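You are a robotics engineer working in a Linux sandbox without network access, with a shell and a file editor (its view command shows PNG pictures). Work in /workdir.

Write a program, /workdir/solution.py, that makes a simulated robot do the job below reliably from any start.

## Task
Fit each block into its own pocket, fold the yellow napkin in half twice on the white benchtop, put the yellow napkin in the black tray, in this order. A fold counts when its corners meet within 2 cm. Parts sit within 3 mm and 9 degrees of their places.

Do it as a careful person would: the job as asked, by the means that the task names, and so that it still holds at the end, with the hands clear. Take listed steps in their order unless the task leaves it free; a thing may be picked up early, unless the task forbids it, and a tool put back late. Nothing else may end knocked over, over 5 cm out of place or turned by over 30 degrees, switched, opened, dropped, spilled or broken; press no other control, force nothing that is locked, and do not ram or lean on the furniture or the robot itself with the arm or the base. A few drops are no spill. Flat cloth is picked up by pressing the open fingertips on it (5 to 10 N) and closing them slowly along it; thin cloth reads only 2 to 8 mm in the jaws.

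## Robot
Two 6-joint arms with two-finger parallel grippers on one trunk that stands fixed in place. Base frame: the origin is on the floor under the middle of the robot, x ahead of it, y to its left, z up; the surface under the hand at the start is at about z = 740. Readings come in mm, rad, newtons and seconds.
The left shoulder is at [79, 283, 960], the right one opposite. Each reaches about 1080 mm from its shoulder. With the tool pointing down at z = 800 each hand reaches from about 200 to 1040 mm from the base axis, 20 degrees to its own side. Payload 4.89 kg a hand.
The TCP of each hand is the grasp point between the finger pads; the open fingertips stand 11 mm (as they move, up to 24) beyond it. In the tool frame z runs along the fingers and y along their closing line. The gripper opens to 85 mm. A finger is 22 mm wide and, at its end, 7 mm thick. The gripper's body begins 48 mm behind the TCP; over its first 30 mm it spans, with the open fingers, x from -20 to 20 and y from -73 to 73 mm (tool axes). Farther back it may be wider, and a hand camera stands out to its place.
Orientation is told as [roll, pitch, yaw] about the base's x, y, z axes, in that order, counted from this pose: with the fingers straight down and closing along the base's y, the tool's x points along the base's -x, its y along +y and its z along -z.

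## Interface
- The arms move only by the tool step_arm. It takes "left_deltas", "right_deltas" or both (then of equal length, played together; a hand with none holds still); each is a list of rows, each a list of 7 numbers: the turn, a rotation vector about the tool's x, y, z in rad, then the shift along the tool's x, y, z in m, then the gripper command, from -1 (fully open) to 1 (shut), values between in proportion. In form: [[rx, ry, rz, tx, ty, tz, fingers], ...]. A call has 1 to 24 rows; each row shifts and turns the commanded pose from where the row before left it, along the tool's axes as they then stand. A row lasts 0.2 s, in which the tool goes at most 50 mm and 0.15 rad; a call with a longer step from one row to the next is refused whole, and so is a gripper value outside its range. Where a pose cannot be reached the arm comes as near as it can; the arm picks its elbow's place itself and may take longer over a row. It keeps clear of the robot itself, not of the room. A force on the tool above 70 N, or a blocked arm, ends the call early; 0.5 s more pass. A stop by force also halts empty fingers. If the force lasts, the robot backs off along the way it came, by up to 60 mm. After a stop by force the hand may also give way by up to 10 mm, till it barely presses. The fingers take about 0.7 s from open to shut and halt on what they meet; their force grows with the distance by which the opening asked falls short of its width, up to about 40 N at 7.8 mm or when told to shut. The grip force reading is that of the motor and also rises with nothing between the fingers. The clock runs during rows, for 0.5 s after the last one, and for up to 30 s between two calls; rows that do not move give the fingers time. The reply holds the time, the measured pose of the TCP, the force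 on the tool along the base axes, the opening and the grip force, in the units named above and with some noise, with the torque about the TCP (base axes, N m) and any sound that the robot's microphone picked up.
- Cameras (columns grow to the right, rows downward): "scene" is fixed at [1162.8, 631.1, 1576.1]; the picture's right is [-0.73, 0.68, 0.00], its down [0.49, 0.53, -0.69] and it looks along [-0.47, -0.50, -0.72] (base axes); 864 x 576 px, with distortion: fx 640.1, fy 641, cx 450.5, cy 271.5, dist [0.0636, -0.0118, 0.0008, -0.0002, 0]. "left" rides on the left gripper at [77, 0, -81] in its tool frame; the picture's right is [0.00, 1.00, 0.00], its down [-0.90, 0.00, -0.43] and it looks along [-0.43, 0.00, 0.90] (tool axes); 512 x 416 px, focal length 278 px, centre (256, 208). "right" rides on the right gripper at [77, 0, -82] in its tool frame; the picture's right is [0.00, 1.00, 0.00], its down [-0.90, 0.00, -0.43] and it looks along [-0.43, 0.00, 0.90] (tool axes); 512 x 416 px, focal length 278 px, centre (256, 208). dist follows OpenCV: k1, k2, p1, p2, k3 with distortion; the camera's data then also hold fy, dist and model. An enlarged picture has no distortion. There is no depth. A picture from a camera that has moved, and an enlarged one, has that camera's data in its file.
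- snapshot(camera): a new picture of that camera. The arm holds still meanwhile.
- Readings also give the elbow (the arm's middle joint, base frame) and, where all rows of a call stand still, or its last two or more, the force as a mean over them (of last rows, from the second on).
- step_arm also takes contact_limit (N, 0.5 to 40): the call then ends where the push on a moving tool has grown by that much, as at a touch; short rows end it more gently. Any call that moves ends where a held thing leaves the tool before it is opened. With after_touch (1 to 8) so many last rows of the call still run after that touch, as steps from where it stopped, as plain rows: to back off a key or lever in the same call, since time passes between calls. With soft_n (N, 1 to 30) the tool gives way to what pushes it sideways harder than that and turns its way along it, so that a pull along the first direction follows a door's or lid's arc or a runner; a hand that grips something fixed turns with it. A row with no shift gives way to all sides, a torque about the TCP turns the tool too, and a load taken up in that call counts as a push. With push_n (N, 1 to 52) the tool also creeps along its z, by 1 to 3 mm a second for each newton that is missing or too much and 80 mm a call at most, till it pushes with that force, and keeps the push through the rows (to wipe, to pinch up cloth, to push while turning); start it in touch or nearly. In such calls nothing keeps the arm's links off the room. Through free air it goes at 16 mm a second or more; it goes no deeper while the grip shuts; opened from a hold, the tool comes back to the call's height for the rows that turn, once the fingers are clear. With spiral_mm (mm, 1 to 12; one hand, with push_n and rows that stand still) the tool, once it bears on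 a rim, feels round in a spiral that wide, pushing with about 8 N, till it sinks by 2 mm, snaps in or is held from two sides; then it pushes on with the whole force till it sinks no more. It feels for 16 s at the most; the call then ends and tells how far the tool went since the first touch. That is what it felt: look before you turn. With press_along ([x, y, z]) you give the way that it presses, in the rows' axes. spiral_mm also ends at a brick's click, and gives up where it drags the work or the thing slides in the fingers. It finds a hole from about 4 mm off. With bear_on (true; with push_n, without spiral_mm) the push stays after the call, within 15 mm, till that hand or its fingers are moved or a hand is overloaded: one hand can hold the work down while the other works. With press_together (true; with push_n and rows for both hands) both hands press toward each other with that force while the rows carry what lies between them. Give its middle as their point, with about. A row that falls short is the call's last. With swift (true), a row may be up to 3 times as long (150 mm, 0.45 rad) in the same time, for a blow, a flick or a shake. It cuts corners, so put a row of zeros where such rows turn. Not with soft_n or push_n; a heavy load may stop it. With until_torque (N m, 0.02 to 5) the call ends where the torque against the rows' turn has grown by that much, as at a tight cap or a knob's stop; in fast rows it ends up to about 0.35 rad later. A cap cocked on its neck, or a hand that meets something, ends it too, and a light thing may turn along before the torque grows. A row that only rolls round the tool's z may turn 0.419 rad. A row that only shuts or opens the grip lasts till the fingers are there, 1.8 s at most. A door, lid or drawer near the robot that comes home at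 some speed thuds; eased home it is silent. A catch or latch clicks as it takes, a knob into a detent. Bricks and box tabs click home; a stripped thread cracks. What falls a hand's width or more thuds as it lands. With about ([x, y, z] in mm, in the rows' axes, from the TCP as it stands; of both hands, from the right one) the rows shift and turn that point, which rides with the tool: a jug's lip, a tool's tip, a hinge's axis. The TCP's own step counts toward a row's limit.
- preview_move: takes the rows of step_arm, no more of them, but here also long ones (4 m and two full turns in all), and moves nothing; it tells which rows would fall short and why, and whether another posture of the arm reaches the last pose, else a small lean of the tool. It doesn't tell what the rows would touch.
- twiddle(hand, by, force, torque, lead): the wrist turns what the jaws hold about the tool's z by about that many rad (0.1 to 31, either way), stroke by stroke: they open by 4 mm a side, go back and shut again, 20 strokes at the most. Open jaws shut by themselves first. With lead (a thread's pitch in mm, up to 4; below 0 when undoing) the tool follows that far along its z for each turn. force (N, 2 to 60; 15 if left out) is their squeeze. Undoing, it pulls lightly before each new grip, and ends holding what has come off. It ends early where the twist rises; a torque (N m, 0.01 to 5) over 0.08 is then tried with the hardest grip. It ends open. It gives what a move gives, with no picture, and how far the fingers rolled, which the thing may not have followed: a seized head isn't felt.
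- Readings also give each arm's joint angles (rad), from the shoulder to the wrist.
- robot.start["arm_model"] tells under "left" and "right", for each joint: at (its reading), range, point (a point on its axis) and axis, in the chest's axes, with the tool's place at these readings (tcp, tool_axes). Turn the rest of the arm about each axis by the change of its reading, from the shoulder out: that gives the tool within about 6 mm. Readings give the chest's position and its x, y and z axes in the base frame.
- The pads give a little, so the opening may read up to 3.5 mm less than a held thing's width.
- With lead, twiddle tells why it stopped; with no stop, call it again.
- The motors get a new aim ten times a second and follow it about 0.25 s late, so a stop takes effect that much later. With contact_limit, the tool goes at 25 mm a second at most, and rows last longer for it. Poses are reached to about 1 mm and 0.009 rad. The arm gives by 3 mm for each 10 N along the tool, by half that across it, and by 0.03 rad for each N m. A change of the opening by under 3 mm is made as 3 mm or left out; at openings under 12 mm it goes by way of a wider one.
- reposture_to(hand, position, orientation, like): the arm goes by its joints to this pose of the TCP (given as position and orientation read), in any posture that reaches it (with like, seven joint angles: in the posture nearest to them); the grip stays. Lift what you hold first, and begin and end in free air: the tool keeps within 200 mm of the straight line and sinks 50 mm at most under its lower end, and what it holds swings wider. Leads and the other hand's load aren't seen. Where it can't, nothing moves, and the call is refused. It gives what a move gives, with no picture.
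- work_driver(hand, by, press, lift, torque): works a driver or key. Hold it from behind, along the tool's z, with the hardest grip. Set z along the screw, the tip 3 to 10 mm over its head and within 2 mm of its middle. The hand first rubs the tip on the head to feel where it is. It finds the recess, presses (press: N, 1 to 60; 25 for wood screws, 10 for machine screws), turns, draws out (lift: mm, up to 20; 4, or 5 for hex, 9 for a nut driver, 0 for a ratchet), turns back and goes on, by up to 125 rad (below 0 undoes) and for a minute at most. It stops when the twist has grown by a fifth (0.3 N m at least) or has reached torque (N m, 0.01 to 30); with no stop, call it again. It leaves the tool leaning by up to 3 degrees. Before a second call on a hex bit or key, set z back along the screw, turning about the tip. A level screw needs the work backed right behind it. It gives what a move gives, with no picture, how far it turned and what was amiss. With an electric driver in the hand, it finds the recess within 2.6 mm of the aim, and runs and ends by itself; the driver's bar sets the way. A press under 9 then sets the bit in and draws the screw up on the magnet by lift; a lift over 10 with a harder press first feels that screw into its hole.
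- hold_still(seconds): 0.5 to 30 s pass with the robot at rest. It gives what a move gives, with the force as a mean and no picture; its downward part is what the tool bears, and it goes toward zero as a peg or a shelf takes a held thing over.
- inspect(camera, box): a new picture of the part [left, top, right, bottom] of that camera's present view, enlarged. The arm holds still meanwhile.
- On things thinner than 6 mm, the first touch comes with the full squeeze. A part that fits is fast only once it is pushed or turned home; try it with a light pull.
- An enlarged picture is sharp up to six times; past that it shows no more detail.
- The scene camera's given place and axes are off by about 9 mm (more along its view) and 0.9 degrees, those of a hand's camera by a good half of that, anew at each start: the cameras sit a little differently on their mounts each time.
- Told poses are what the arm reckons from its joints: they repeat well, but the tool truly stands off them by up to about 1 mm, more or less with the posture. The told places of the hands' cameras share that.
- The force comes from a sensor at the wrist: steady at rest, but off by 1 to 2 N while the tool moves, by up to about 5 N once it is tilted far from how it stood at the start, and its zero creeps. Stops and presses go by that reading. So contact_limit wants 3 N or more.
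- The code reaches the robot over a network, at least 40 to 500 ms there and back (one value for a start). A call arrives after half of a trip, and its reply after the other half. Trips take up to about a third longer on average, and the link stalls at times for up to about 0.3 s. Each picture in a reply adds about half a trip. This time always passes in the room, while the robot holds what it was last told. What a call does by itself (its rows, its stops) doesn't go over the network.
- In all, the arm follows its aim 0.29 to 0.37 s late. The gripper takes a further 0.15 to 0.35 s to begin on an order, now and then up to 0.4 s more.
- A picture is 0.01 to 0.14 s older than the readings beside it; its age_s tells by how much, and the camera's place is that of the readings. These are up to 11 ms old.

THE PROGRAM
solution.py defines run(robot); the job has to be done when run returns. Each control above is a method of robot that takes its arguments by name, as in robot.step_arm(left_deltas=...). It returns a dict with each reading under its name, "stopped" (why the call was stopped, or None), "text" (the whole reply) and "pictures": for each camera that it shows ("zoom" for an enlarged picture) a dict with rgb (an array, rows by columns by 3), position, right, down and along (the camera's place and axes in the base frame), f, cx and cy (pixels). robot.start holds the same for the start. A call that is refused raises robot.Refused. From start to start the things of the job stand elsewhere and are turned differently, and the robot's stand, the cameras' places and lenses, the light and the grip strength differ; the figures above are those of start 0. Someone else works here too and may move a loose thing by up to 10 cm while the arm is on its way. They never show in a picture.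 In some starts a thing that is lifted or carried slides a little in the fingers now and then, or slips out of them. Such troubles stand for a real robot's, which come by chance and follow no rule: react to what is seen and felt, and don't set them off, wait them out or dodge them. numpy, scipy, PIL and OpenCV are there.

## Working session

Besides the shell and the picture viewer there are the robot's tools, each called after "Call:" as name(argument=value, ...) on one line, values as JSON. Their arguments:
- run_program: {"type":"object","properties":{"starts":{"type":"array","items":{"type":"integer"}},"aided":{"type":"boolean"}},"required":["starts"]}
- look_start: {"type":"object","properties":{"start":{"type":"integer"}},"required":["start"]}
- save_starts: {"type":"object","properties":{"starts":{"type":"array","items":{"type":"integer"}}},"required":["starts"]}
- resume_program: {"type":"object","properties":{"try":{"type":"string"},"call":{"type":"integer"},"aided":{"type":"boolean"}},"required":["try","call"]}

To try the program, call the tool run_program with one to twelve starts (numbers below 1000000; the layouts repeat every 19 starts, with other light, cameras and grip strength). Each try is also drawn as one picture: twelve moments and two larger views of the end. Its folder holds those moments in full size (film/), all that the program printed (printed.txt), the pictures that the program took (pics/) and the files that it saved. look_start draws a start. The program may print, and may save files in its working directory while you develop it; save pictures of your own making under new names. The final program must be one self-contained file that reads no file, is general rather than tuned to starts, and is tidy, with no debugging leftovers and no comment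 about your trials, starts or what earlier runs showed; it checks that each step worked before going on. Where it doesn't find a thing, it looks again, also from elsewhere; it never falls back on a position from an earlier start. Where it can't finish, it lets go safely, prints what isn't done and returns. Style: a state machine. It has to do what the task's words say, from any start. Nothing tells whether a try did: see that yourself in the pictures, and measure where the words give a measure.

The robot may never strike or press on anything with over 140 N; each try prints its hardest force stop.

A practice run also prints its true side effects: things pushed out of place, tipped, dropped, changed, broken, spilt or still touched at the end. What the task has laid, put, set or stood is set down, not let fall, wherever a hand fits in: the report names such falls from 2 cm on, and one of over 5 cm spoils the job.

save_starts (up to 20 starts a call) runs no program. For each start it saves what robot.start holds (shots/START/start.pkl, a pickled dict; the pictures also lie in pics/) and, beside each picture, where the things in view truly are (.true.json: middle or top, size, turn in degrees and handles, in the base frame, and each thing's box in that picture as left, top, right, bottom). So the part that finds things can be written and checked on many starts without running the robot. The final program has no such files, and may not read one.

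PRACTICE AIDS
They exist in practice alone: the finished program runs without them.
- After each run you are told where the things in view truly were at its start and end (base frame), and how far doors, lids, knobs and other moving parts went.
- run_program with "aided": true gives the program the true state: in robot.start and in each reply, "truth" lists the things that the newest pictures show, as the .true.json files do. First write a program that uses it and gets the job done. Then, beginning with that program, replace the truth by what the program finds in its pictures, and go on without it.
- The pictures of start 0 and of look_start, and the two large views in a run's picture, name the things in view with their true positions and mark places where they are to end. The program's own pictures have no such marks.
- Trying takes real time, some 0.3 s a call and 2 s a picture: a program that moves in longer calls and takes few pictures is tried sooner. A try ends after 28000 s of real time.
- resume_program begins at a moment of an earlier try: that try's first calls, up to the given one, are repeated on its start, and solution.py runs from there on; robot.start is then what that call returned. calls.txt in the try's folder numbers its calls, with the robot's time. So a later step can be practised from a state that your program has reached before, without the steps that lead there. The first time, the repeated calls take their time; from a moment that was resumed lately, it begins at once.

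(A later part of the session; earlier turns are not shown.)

View /workdir/v/a.png

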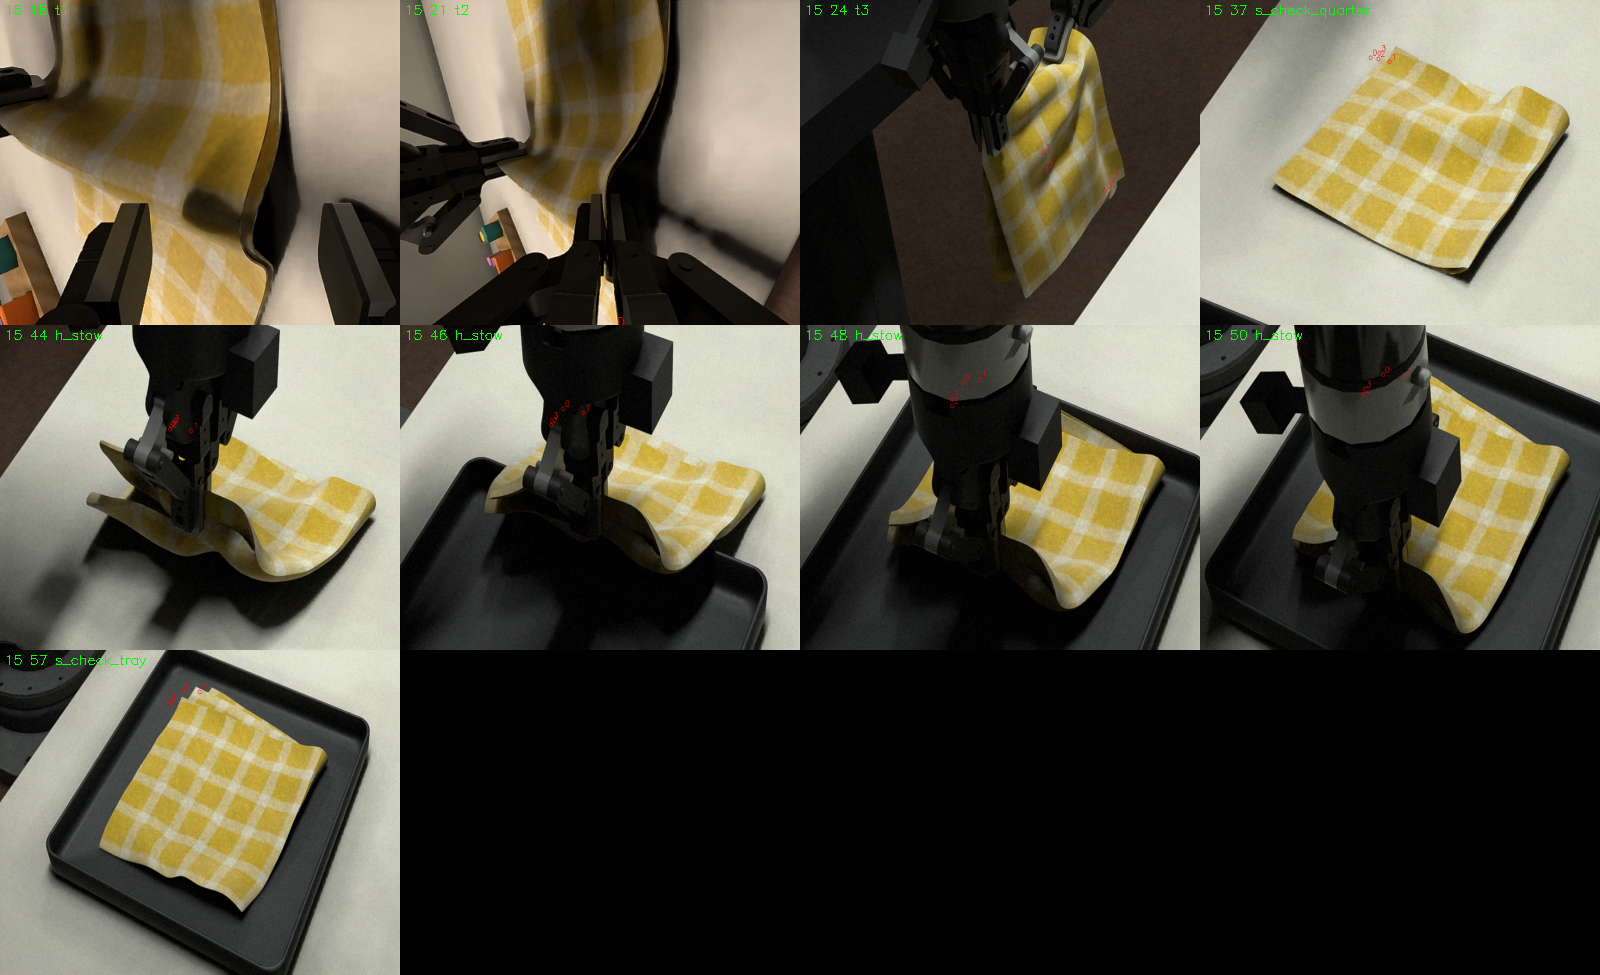

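```bash
cd /workdir; wc -l src/*.py; cat src/p8_napkin.py
```

```text
   490 src/p1_core.py
    78 src/p2_parts.py
   350 src/p3_sight.py
   103 src/p4_grips.py
   281 src/p5_napkin_sight.py
   202 src/p6_survey.py
   179 src/p7_blocks.py
   463 src/p8_napkin.py
   243 src/p9_job.py
  2389 total
# ---------------------------------------------------------------- handling the napkin

SPREAD_OPENING = 38.0
FOLD_OPENING = 50.0
BOTH_LAYERS_OPENING = 74.0
PINCH_INSET = 18.0
HEM_INSET = 36.0
PINCH_FORCE = 7.0
FOLD_FORCE = 12.0
GATHER_DEPTH = 42.0
DRAG_HEIGHT = 62.0
FINGER_HALF = 11.0
FRONT_MARGIN = 22.0
ACROSS = -np.pi / 2
AWAY, TOWARD = 1, -1
FOLD_LEANS = (0.0, 0.15, 0.3, 0.4)
ANY_LEAN = (0.0, 0.2, -0.2, 0.38, -0.38, 0.52, -0.55)

Spot = namedtuple("Spot", "index place cornered worth")
Pair = namedtuple("Pair", "merit first second whole")
Hold = namedtuple("Hold", "yaw pitch")
Station = namedtuple("Station", "middle line span height tilt", defaults=(0.0,))
Grasp = namedtuple("Grasp", "cost places line holds opening")


def tips_at(place, height, yaw, pitch, opening=0.0):
    """The pose with the fingertips' lower edge at a height over a place on the bench."""
    tip = at_height(place, BENCH_Z + height + FINGER_HALF * abs(np.sin(pitch)))
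    return tool_pose(tip, yaw, pitch).backed(tip_reach(opening))


def station_at(left, right, height=0.0):
    return Station((left + right)[:2] / 2, heading(right - left), float(length((right - left)[:2])), height)


def lift_to(here, start):
    """Stations that lift cloth straight up and take it to the one from which it is laid down."""
    height, turning = min(start.height, 215), wrap(start.line - here.line)
    return [Station(here.middle + (start.middle - here.middle) * t, here.line + turning * t, here.span,
                    height + (start.height - height) * min(1, 2 * t)) for t in (0, 0.25, 0.5, 0.75, 1)]


def tip_of(arm):
    return arm.pose.backed(-tip_reach(arm.opening)).p


def pinch_spots(cloth, front):
    """Places just inside the outline that are worth a pinch: the ends of hems and other points that stick out."""
    outline, count = cloth.outline, len(cloth.outline)
    inner = cloth.plan.places[cloth.depth >= PINCH_INSET]
    marks = [(int(length(outline - hem.points[end]).argmin()), cornered, 1.0)
             for hem in cloth.hems for end, cornered in zip((0, -1), hem.cornered)]
    bend = cloth.bends(10)
    peaks = np.flatnonzero((bend > 0.55) & (bend == ndimage.maximum_filter1d(bend, 15, mode="wrap")))
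    marks += [(int(k), False, 0.5) for k in peaks]
    marks += [(k, False, -0.5) for k in range(0, count, 6)]
    spots = []
    for index, cornered, worth in sorted(marks, key=lambda mark: (-mark[1], -mark[2])):
        if all(min((index - s.index) % count, (s.index - index) % count) > 8 for s in spots):
            spots.append(Spot(index, inner[length(inner - outline[index]).argmin()], cornered, worth))
    return [spot for spot in spots if spot.place[0] > front + 16]


def spreading_pairs(cloth, front, rumpled, random, doubt):
    """Pairs of places to take the napkin by, with their merits: best are those far apart along one hem,
    and away from the rumpled places at which it was last held. The cloth lies to the left of the line from the first place to the second."""
    count = len(cloth.outline)
    on_hem = np.zeros(count, bool)
    for hem in cloth.hems:
        on_hem[length(cloth.outline[:, None] - hem.points).argmin(0)] = True
    spots, pairs = pinch_spots(cloth, front), []
    luck = {spot.index: doubt * random.standard_normal() - 60 * any(length(spot.place - place) < 60 for place in rumpled)
            for spot in spots}
    for a in spots:
        for b in spots:
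            arc = np.arange(a.index, a.index + (b.index - a.index) % count) % count
            chord = length(cloth.outline[a.index] - cloth.outline[b.index])
            if length(a.place - b.place) > 95 and len(arc) * OUTLINE_STEP < 1.35 * NAPKIN_SIDE:
                straight = chord / (len(arc) * OUTLINE_STEP)
                merit = min(chord, NAPKIN_SIDE) * (0.3 + 0.7 * on_hem[arc].mean()) * straight ** 1.5
                merit += 25 * (a.worth + b.worth) + 35 * (a.cornered + b.cornered) - 3 * max(0, chord - NAPKIN_SIDE - 5)
                whole = chord > 0.85 * NAPKIN_SIDE and straight > 0.9 and on_hem[arc].mean() > 0.5
                pairs.append(Pair(merit + luck[a.index] + luck[b.index], a.place, b.place, whole))
    return pairs


class NapkinHands:
    """The hands at work on the napkin. A station tells where they are: the middle between their
    fingertips, the heading of the line from the left one to the right one, their distance and height,
    and their tilt about that line."""

    def __init__(self, rig, scene):
        self.rig, self.scene = rig, scene
        self.holds = {}
        self.let_go_at = {}

    # Planning

    def lane(self):
        """The middle of the clearest square of bench at its front edge, and the room round a napkin there."""
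        x = self.scene.front + FRONT_MARGIN + NAPKIN_SIDE / 2
        places = np.array([(x, y) for y in np.arange(-300, 120, 2.0)])
        room = (np.abs(places[:, None] - self.scene.obstacles()[:, :2]) - NAPKIN_SIDE / 2).max(2).min(1)
        best = (np.minimum(room, 30) - 0.04 * np.abs(places[:, 1])).argmax()
        return places[best], room[best]

    def poses(self, station, holds=None, leaning=True):
        poses = {}
        along = towards(station.line)
        for arm, hold in (holds or self.holds).items():
            place = station.middle - arm.side * along * station.span / 2
            pose = tips_at(place, station.height, station.line + hold.yaw, hold.pitch)
            tip = pose.backed(-tip_reach(0)).p
            pose = Frame(tip, spin(station.tilt * at_height(along, 0))) @ pose.shifted(-tip)
            poses[arm] = arm.leaning_out(pose, tip) if leaning else pose
        return poses

    def hold_options(self, arm, place, line, stations, opening, swings, leans):
        """The holds that a hand can take at a place and keep through some stations, with their costs and
        poses. A swing turns the closing line from square to the hands' line; a lean tips the hand outward."""
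        obstacles = self.scene.obstacles()
        options = []
        for swing, flip, lean in product(swings, (0, 1), leans):
            hold = Hold(((arm is self.rig.right) + flip) * np.pi + swing, lean if flip else -lean)
            pose = tips_at(place, 0, line + hold.yaw, hold.pitch, opening)
            if not arm.reaches(pose, pose.raised(70)) or hand_room(pose.raised(5), opening, obstacles, True) < 4:
                continue
            later = [self.poses(station, {arm: hold})[arm] for station in stations]
            wound = [arm.angles(p)[0] - arm.angles(pose)[0] - wrap(s.line - line) for p, s in zip(later, stations)]
            if arm.reaches(*later) and np.abs(wound).max() < 1.5 and hand_room(later[-1].raised(5), 25, obstacles) > 2:
                strain = length(rotvec_of(later[-1].R.T @ self.poses(stations[-1], {arm: hold}, False)[arm].R))
                cost = abs(lean - leans[0]) + 0.6 * abs(swing) + 0.1 * flip + 3 * strain
                options.append((cost, hold, [pose] + later))
        return options

    def plan_grasp(self, places, stations, opening, swings, leans):
        """The easiest way for the two hands to pinch two places and go through some stations, or None."""
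        left, right = self.rig.arms
        line = heading(places[right] - places[left])
        if abs(wrap(line - ACROSS)) > 2.0:
            return None
        if stations[0].height > 100:
            stations = lift_to(station_at(places[left], places[right]), stations[0])[:3] + stations
        options = [self.hold_options(arm, places[arm], line, stations, opening, swings, leans) for arm in (left, right)]
        pairs = sorted(((a[0] + b[0] + 0.2 * (a[1].pitch != b[1].pitch), a, b) for a, b in product(*options)),
                       key=lambda pair: pair[0])
        for cost, a, b in pairs[:400]:
            if all(self.rig.arm_gap({left: p, right: q}) > 14 for p, q in zip(a[2], b[2])):
                return Grasp(cost, places, line, {left: a[1], right: b[1]}, opening)
        return None

    def trail(self, end, drop, way, run_up=105):
        """Stations that lay hanging cloth down behind the hands. Going away from the robot they draw it
        up over the bench's front edge, so that its lower hem cannot tuck under; coming toward the robot
        they have a run-up for that."""
        front, x = self.scene.front, end.middle[0]
        if way == AWAY:
            path = [(front - 45, drop + 45, 0), (front - 45, drop - 45, 0),
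                    (front + 0.2 * drop, 0.85 * (drop - 45), 0.3), (front + 0.6 * drop, 0.4 * drop, 0.7)]
        else:
            path = [(x + drop + run_up - 50, drop + 45, 0), (x + drop + run_up - 50, drop + 10, 0), (x + drop - 60, drop - 60, 0)]
        path += [(x - way * 45, 40, 1), (x - way * 12, end.height + 10, 1)] if end.height < 30 else []
        path += [(x, end.height, 1)]
        return [end._replace(middle=np.array([x, end.middle[1]]), height=height, tilt=end.tilt * share) for x, height, share in path]

    # Taking hold and letting go

    def together(self):
        """The holding hands, in groups that can press in one call."""
        return [[arm for arm, hold in self.holds.items() if hold.pitch == pitch]
                for pitch in {hold.pitch for hold in self.holds.values()}]

    def touch_down(self, poses):
        """Lower the fingertips on to the cloth."""
        for _ in range(3):
            touched = self.rig.move({arm: [pose.raised(-8)] for arm, pose in poses.items()}, step=5, contact_limit=4)
            height = max(arm.pose.p[2] - pose.p[2] for arm, pose in poses.items())
            if height < 12 or max(arm.force[2] for arm in poses) > 3:
                break
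        if not touched or height > 18:
            raise Trouble(f"the fingertips came to rest {height:.0f} mm over the bench")

    def approach(self, grasp):
        """Bring the hands over the places of a grasp; gives their poses on the bench."""
        rig = self.rig
        poses = {arm: tips_at(grasp.places[arm], 0, grasp.line + hold.yaw, hold.pitch, grasp.opening)
                 for arm, hold in grasp.holds.items()}
        for arm in poses:
            arm.order = grasp.opening
        if len(poses) == 2:
            rig.travel_both({arm: pose.raised(70) for arm, pose in poses.items()})
        else:
            rig.travel(*next((arm, pose.raised(70)) for arm, pose in poses.items()))
        rig.go({arm: [pose.raised(35)] for arm, pose in poses.items()}, step=20, rest=2)
        self.holds = dict(grasp.holds)
        return poses

    def press(self, poses, force):
        """Press the fingertips on the cloth, and roll each hand till its two fingers bear alike. Gives the options that keep the press."""
        free = {arm: arm.torque[0] for arm in poses}
        self.touch_down(poses)
        options = dict(push_n=force, press_along=straight_down(next(iter(poses.values()))))
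        self.rig.play({arm: [arm.still()] * 3 for arm in poses}, **options)
        rolls = dict.fromkeys(poses, 0.0)
        for _ in range(8):
            rows = {}
            for arm in poses:
                bias = (arm.torque[0] - free[arm]) / (force * (arm.opening + 7) / 2000)
                rolls[arm] = 0.008 * bias + (rolls[arm] if bias * np.sign(rolls[arm]) > 0.8 else 0) if abs(bias) > 0.35 else 0
                tip = Frame(tip_of(arm), spin(rolls[arm] * arm.pose.R[:, 0]))
                rows[arm] = [arm.row(arm.pose, tip @ arm.pose.shifted(-tip.p)), arm.still(), arm.still()]
            if not any(rolls.values()):
                break
            self.rig.play(rows, **options)
        return options

    def close_along(self, arms, pressing):
        """Shut the fingers slowly while they press, going on where a finger's sticking and slipping ends the call."""
        for _ in range(4):
            rows = {arm: [] for arm in arms}
            for order, arm in product((*np.arange(max(arm.opening for arm in arms) - 1, 12.4, -6.25), 0), arms):
                arm.order = min(order, arm.opening)
                rows[arm].append(arm.still())
            if not self.rig.play(rows, **pressing):
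                break

    def pinch(self, grasp, force, first=None):
        """Press the open fingertips on the cloth and close them slowly along it, with one hand first if it is named."""
        poses = self.approach(grasp)
        for arms in [[first], [self.rig.other(first)]] if first else self.together():
            self.close_along(arms, self.press({arm: poses[arm] for arm in arms}, force))
        self.check_held()

    def check_held(self, least=-1.0):
        for arm in self.holds:
            if not least < arm.opening < 14:
                raise Trouble(f"the {arm.name} jaws read {arm.opening:.1f} mm, which is not a good pinch of cloth")

    def lay_hem(self, station, way):
        """Come down while backing off, which lays the hem beyond the pinch outward, and let go."""
        low = station._replace(middle=station.middle - (way * 28, 0), height=5)
        self.carry([low._replace(height=10), low], step=8)
        self.rig.set_fingers({arm: 24 for arm in self.holds})
        self.withdraw(28 * UP)

    def slip_off(self, outward, depth):
        """Open the fingers a little and draw them off the fold."""
        self.rig.set_fingers({arm: 22 for arm in self.holds})
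        self.withdraw(depth * at_height(outward, 0) + 6 * UP)

    def withdraw(self, shift):
        paths = {arm: [arm.pose.shifted(shift), arm.pose.shifted(shift).raised(100 - shift[2])] for arm in self.holds}
        self.let_go_at = {arm: tip_of(arm)[:2] for arm in self.holds}
        self.holds = {}
        if self.rig.move(paths, step=(10, 35)):
            self.rig.go(paths, step=(10, 35))

    # Carrying

    def station(self):
        a, b = (tip_of(arm) for arm in self.rig.arms)
        return station_at(a, b, (a[2] + b[2]) / 2 - BENCH_Z)

    def paths(self, stations):
        poses = [self.poses(station) for station in stations]
        return {arm: [pose[arm] for pose in poses] for arm in self.holds}

    def carry(self, stations, step=20):
        self.rig.go(self.paths(stations), step)
        self.check_held()

    def hang(self, here, start):
        stations = lift_to(here, start)
        self.carry([here._replace(height=20), stations[0]], step=(10, 20))
        self.carry(stations[1:], step=25)

    def draw_taut(self, station, most):
        """Move the hands apart, to some distance at the most, till the cloth between them pulls; gives their distance."""
        def pull():
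            return (self.rig.left.force - self.rig.right.force)[:2] @ towards(station.line) / 2

        slack = pull()
        for _ in range(3):
            stopped = self.rig.move(self.paths([station._replace(span=most)]), 5, contact_limit=3.5)
            self.check_held()
            if not stopped or pull() - slack > 1.0:
                break
        return self.station().span

    # The steps

    def plan_spread(self, pairs):
        """The best grasp for spreading, its stations, the way in which they trail the cloth, and the most
        cloth that can be between the hands. A whole hem should trail on the side on which the napkin lay, or else it ends up curled over."""
        left, right = self.rig.arms
        lane, _ = self.lane()
        choices = []
        for pair, way, kept in product(pairs, (AWAY, TOWARD), (True, False)):
            ends = np.array([pair.first, pair.second])
            inset = HEM_INSET if pair.whole and kept else PINCH_INSET
            along = unit(pair.second - pair.first)
            ends += (inset - PINCH_INSET) * left_of(along) + 5 * np.array([along, -along])
            places = dict(zip((right, left) if (way == AWAY) == kept else (left, right), ends))
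            merit = pair.merit + 20 * (way == AWAY) + kept * (60 if pair.whole else 10)
            choices += [(merit - cost, places, inset, way, run_up, pair.whole) for cost, run_up in ((0, 105), (25, 40))[:1 + (way == TOWARD)]]
        for _, places, inset, way, run_up, whole in sorted(choices, key=lambda choice: -choice[0])[:300]:
            end = Station(lane + (way * (NAPKIN_SIDE / 2 - inset - 9) - 9, 0), ACROSS, NAPKIN_SIDE - 2 * PINCH_INSET, inset + 10)
            stations = self.trail(end, NAPKIN_SIDE - inset, way, run_up)
            narrow = max(length(places[left] - places[right]), 170)
            checked = [stations[0]._replace(span=narrow), stations[0], end._replace(span=narrow), end._replace(height=5)]
            grasp = self.plan_grasp(places, checked, SPREAD_OPENING, (0, 0.4, -0.4, 0.8, -0.8), ANY_LEAN)
            if grasp:
                return grasp, stations, way, NAPKIN_SIDE + (-32 if whole else 10)
        return None

    def spread(self, grasp, stations, way, most):
        """Take the napkin by two places, draw it taut between them, and trail it on to the bench."""
        self.pinch(grasp, PINCH_FORCE)
        here = self.station()
        over_bench = stations[0]._replace(middle=np.maximum(stations[0].middle, (self.scene.front + 90, -np.inf)))
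        self.hang(here._replace(span=here.span - 10), over_bench)
        span = min(self.draw_taut(over_bench, most) - 8, stations[0].span + 4)
        stations = [station._replace(span=span) for station in stations]
        self.carry(stations)
        self.lay_hem(stations[-1], way)

    def plan_tug(self, anchor, place, by):
        """A grasp with which one hand holds the cloth down while the other draws a place away from it,
        and that other hand; or None."""
        way, plans = unit(place - anchor), []
        for puller, reach in product(self.rig.arms, (1.0, 0.6)):
            places = {puller: place, self.rig.other(puller): place + max(reach * length(place - anchor), 150) * -way}
            left, right = (places[arm] + (arm is puller) * by * way for arm in self.rig.arms)
            grasp = self.plan_grasp(places, [station_at(left, right, 99), station_at(left, right)], 0.0, (0, 0.8, -0.8, 1.57, -1.57), ANY_LEAN)
            if grasp:
                plans.append((grasp.cost + abs(grasp.holds[puller].pitch) + 3 * (1 - reach), grasp, puller))
        return min(plans, key=lambda plan: plan[0])[1:] if plans else None

    def tug(self, grasp, puller, by):
        """Smooth the cloth between the two hands' shut fingers."""
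        rig, holder = self.rig, self.rig.other(puller)
        way = at_height(unit(grasp.places[puller] - grasp.places[holder]), 0)
        poses = self.approach(grasp)
        self.touch_down(poses)
        rig.play({holder: [holder.still()] * 3}, push_n=14, bear_on=True, press_along=straight_down(holder.pose))
        count = int(by / 6) + 2
        rows = [puller.still()] * 3 + [puller.row(puller.pose, puller.pose.shifted(way * by / count))] * count
        rig.play({puller: rows + [puller.still()]}, push_n=9, press_along=straight_down(puller.pose))
        self.withdraw(25 * UP)

    def plan_fold(self, first, second, opening):
        """A grasp at the two ends of a fold, for the left and the right hand, or None."""
        stations = self.fold_stations(length(first - second), opening)
        return self.plan_grasp(dict(zip(self.rig.arms, (first, second))), [stations[0], stations[-1]], opening, (0,), FOLD_LEANS)

    def fold_stations(self, span, opening):
        drop = (NAPKIN_SIDE - opening) / 2 + 5
        x = self.scene.front + FRONT_MARGIN + 12 + drop + 40 * (span < NAPKIN_SIDE / 2)
        return self.trail(Station(np.array([x, self.lane()[0][1]]), ACROSS, span, 12, -0.45), drop, AWAY)

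    def fold(self, grasp, first=None):
        """Lift the napkin by the line of the fold so that its halves hang together, and trail it down."""
        self.pinch(grasp, FOLD_FORCE, first)
        here = self.station()
        start = self.fold_stations(here.span, grasp.opening)[0]
        self.hang(here, start)
        span = here.span if first else self.draw_taut(start, NAPKIN_SIDE - 22) - 4
        self.carry(self.fold_stations(span, grasp.opening), step=15)
        self.slip_off((AWAY, 0), grasp.opening / 2)

    def gather(self, arm, hold, edge, inward, thickness):
        """Take all layers at a folded edge: one finger holds them down, and the other one pushes the edge up to it."""
        deep, rig = GATHER_DEPTH, self.rig
        inner = at_height(edge + deep * inward, BENCH_Z + thickness)
        axis = np.cross(at_height(inward, 0), UP)

        def pose_at(opening):
            pose = tips_at(inner[:2] - inward * opening / 2, thickness, heading(left_of(inward)) + hold.yaw, hold.pitch, deep + 6)
            return Frame(inner, spin(np.arctan(thickness / (max(opening, 13) + 7)) * axis)) @ pose.shifted(-inner)

        orders = (*np.linspace(deep + 6, 13, 7), 0)
        arm.order, first = orders[0], pose_at(orders[0])
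        rig.travel(arm, first.raised(35))
        self.holds = {arm: hold}
        self.touch_down({arm: first})
        rows = [arm.still()]
        for before, arm.order in zip(orders, orders[1:]):
            rows += [arm.row(pose_at(before), pose_at(max(arm.order, 8))), arm.still()]
        rig.play({arm: rows}, push_n=10, press_along=straight_down(first))
        self.check_held(least=3.2)

    def stow(self, edge, inward):
        """Take the folded napkin by the middle of a folded edge, and draw it low over a wall of the tray into it."""
        tray, arm = self.scene.tray, self.rig.right
        way = min(map(towards, tray.yaw + np.arange(4) * np.pi / 2), key=lambda way: way @ inward)
        line, rim, last = heading(left_of(inward)), -TRAY_HALF, TRAY_HALF - 22 - GATHER_DEPTH
        path = [(rim - 10, DRAG_HEIGHT, 0.6), (rim + 40, DRAG_HEIGHT, 0.6), (last - 40, 36, 0.5), (last, TRAY_FLOOR + 12, 0.3)]
        stations = [Station(tray.p[:2] + way * run, heading(way) + ACROSS, 0, height, -tilt) for run, height, tilt in path]
        options = self.hold_options(arm, edge + 20 * inward, line, [stations[0], stations[-1]], FOLD_OPENING, (0,), ANY_LEAN[:3])
        if not options:
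            raise Trouble("the folded napkin cannot be taken to the tray from where it lies")
        self.gather(arm, min(options, key=lambda option: option[0])[1], edge, inward, 2.0)
        tip = tip_of(arm)[:2]
        rise = [Station(tip - 6 * inward, line, 0, 14, -0.1), Station(tip - 38 * inward, line, 0, DRAG_HEIGHT - 4, -0.55)]
        self.carry(rise + stations, step=10)
        self.rig.set_fingers({arm: 26})
        self.withdraw(8 * at_height(way, 0) + 25 * UP)

    def shift_tray(self, by):
        """Draw the tray sideways with the shut fingers against the inside of its wall."""
        rig, arm, tray = self.rig, self.rig.right, self.scene.tray
        side = np.sign(by)
        start = tips_at(tray.p[:2] + (0, side * (TRAY_HALF - 32)), TRAY_FLOOR + 8, 0, 0)
        arm.order = 0
        rig.travel(arm, start.raised(45))
        if rig.move({arm: [start]}, step=5, contact_limit=5):
            rig.go({arm: [arm.pose.raised(60)]})
            raise Trouble("the fingers met something over the tray")
        end = start.shifted((0, by + side * 19, 0))
        rig.go({arm: [end, end.shifted((0, -side * 10, 0)), end.shifted((0, -side * 10, 110))]}, step=(5, 10, 35))
        self.scene.tray = tray.shifted((0, by, 0))

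    def lone_trail(self, arm):
        """Stations along a diagonal of the lane for cloth that hangs from one hand."""
        middle, half = self.lane()[0], np.array([130.0, arm.side * 130.0])
        return [Station(middle + share * half, ACROSS, 0, height) for share, height in ((1, 470), (1, 430), (-0.6, 70), (-0.9, 40))]

    def lay_from_one_hand(self, arm):
        """Let the napkin hang from one hand, and trail it on to the bench."""
        stations, tip = self.lone_trail(arm), tip_of(arm)
        self.carry([Station(tip[:2], ACROSS, 0, max(260, tip[2] - BENCH_Z))] + stations, step=25)
        self.lay_hem(stations[-1], TOWARD)

    def shake_out(self, places):
        """Lift the napkin by the first of some places that a hand can pinch, so that it falls open."""
        for place, arm in product(places, self.rig.arms[::-1]):
            stations = self.lone_trail(arm)[::3]
            options = self.hold_options(arm, place, ACROSS, stations, SPREAD_OPENING, (0, 0.8, -0.8, 1.57), ANY_LEAN[:5])
            if options:
                cost, hold, _ = min(options, key=lambda option: option[0])
                self.rig.park(self.rig.other(arm))
                self.pinch(Grasp(cost, {arm: place}, ACROSS, {arm: hold}, SPREAD_OPENING), PINCH_FORCE)
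                self.lay_from_one_hand(arm)
                return
        raise Trouble("no place of the napkin can be pinched")

    def put_down(self):
        """Set down whatever cloth the hands still hold, and lift them."""
        rig = self.rig
        holding = [arm for arm in self.holds if 0.2 < arm.opening < 14]
        if holding and tip_of(holding[0])[2] > BENCH_Z + 60:
            arm, other = holding[0], rig.other(holding[0])
            if other in self.holds:
                rig.set_fingers({other: SPREAD_OPENING})
                rig.go({other: [other.pose.raised(40).shifted((0, other.side * 80, 0))]})
                rig.park(other)
            self.holds = {arm: Hold(tool_angles(arm.pose)[0] - ACROSS, self.holds[arm].pitch)}
            self.lay_from_one_hand(arm)
        elif self.holds:
            rig.set_fingers({arm: SPREAD_OPENING for arm in self.holds})
            self.withdraw(20 * UP)
```

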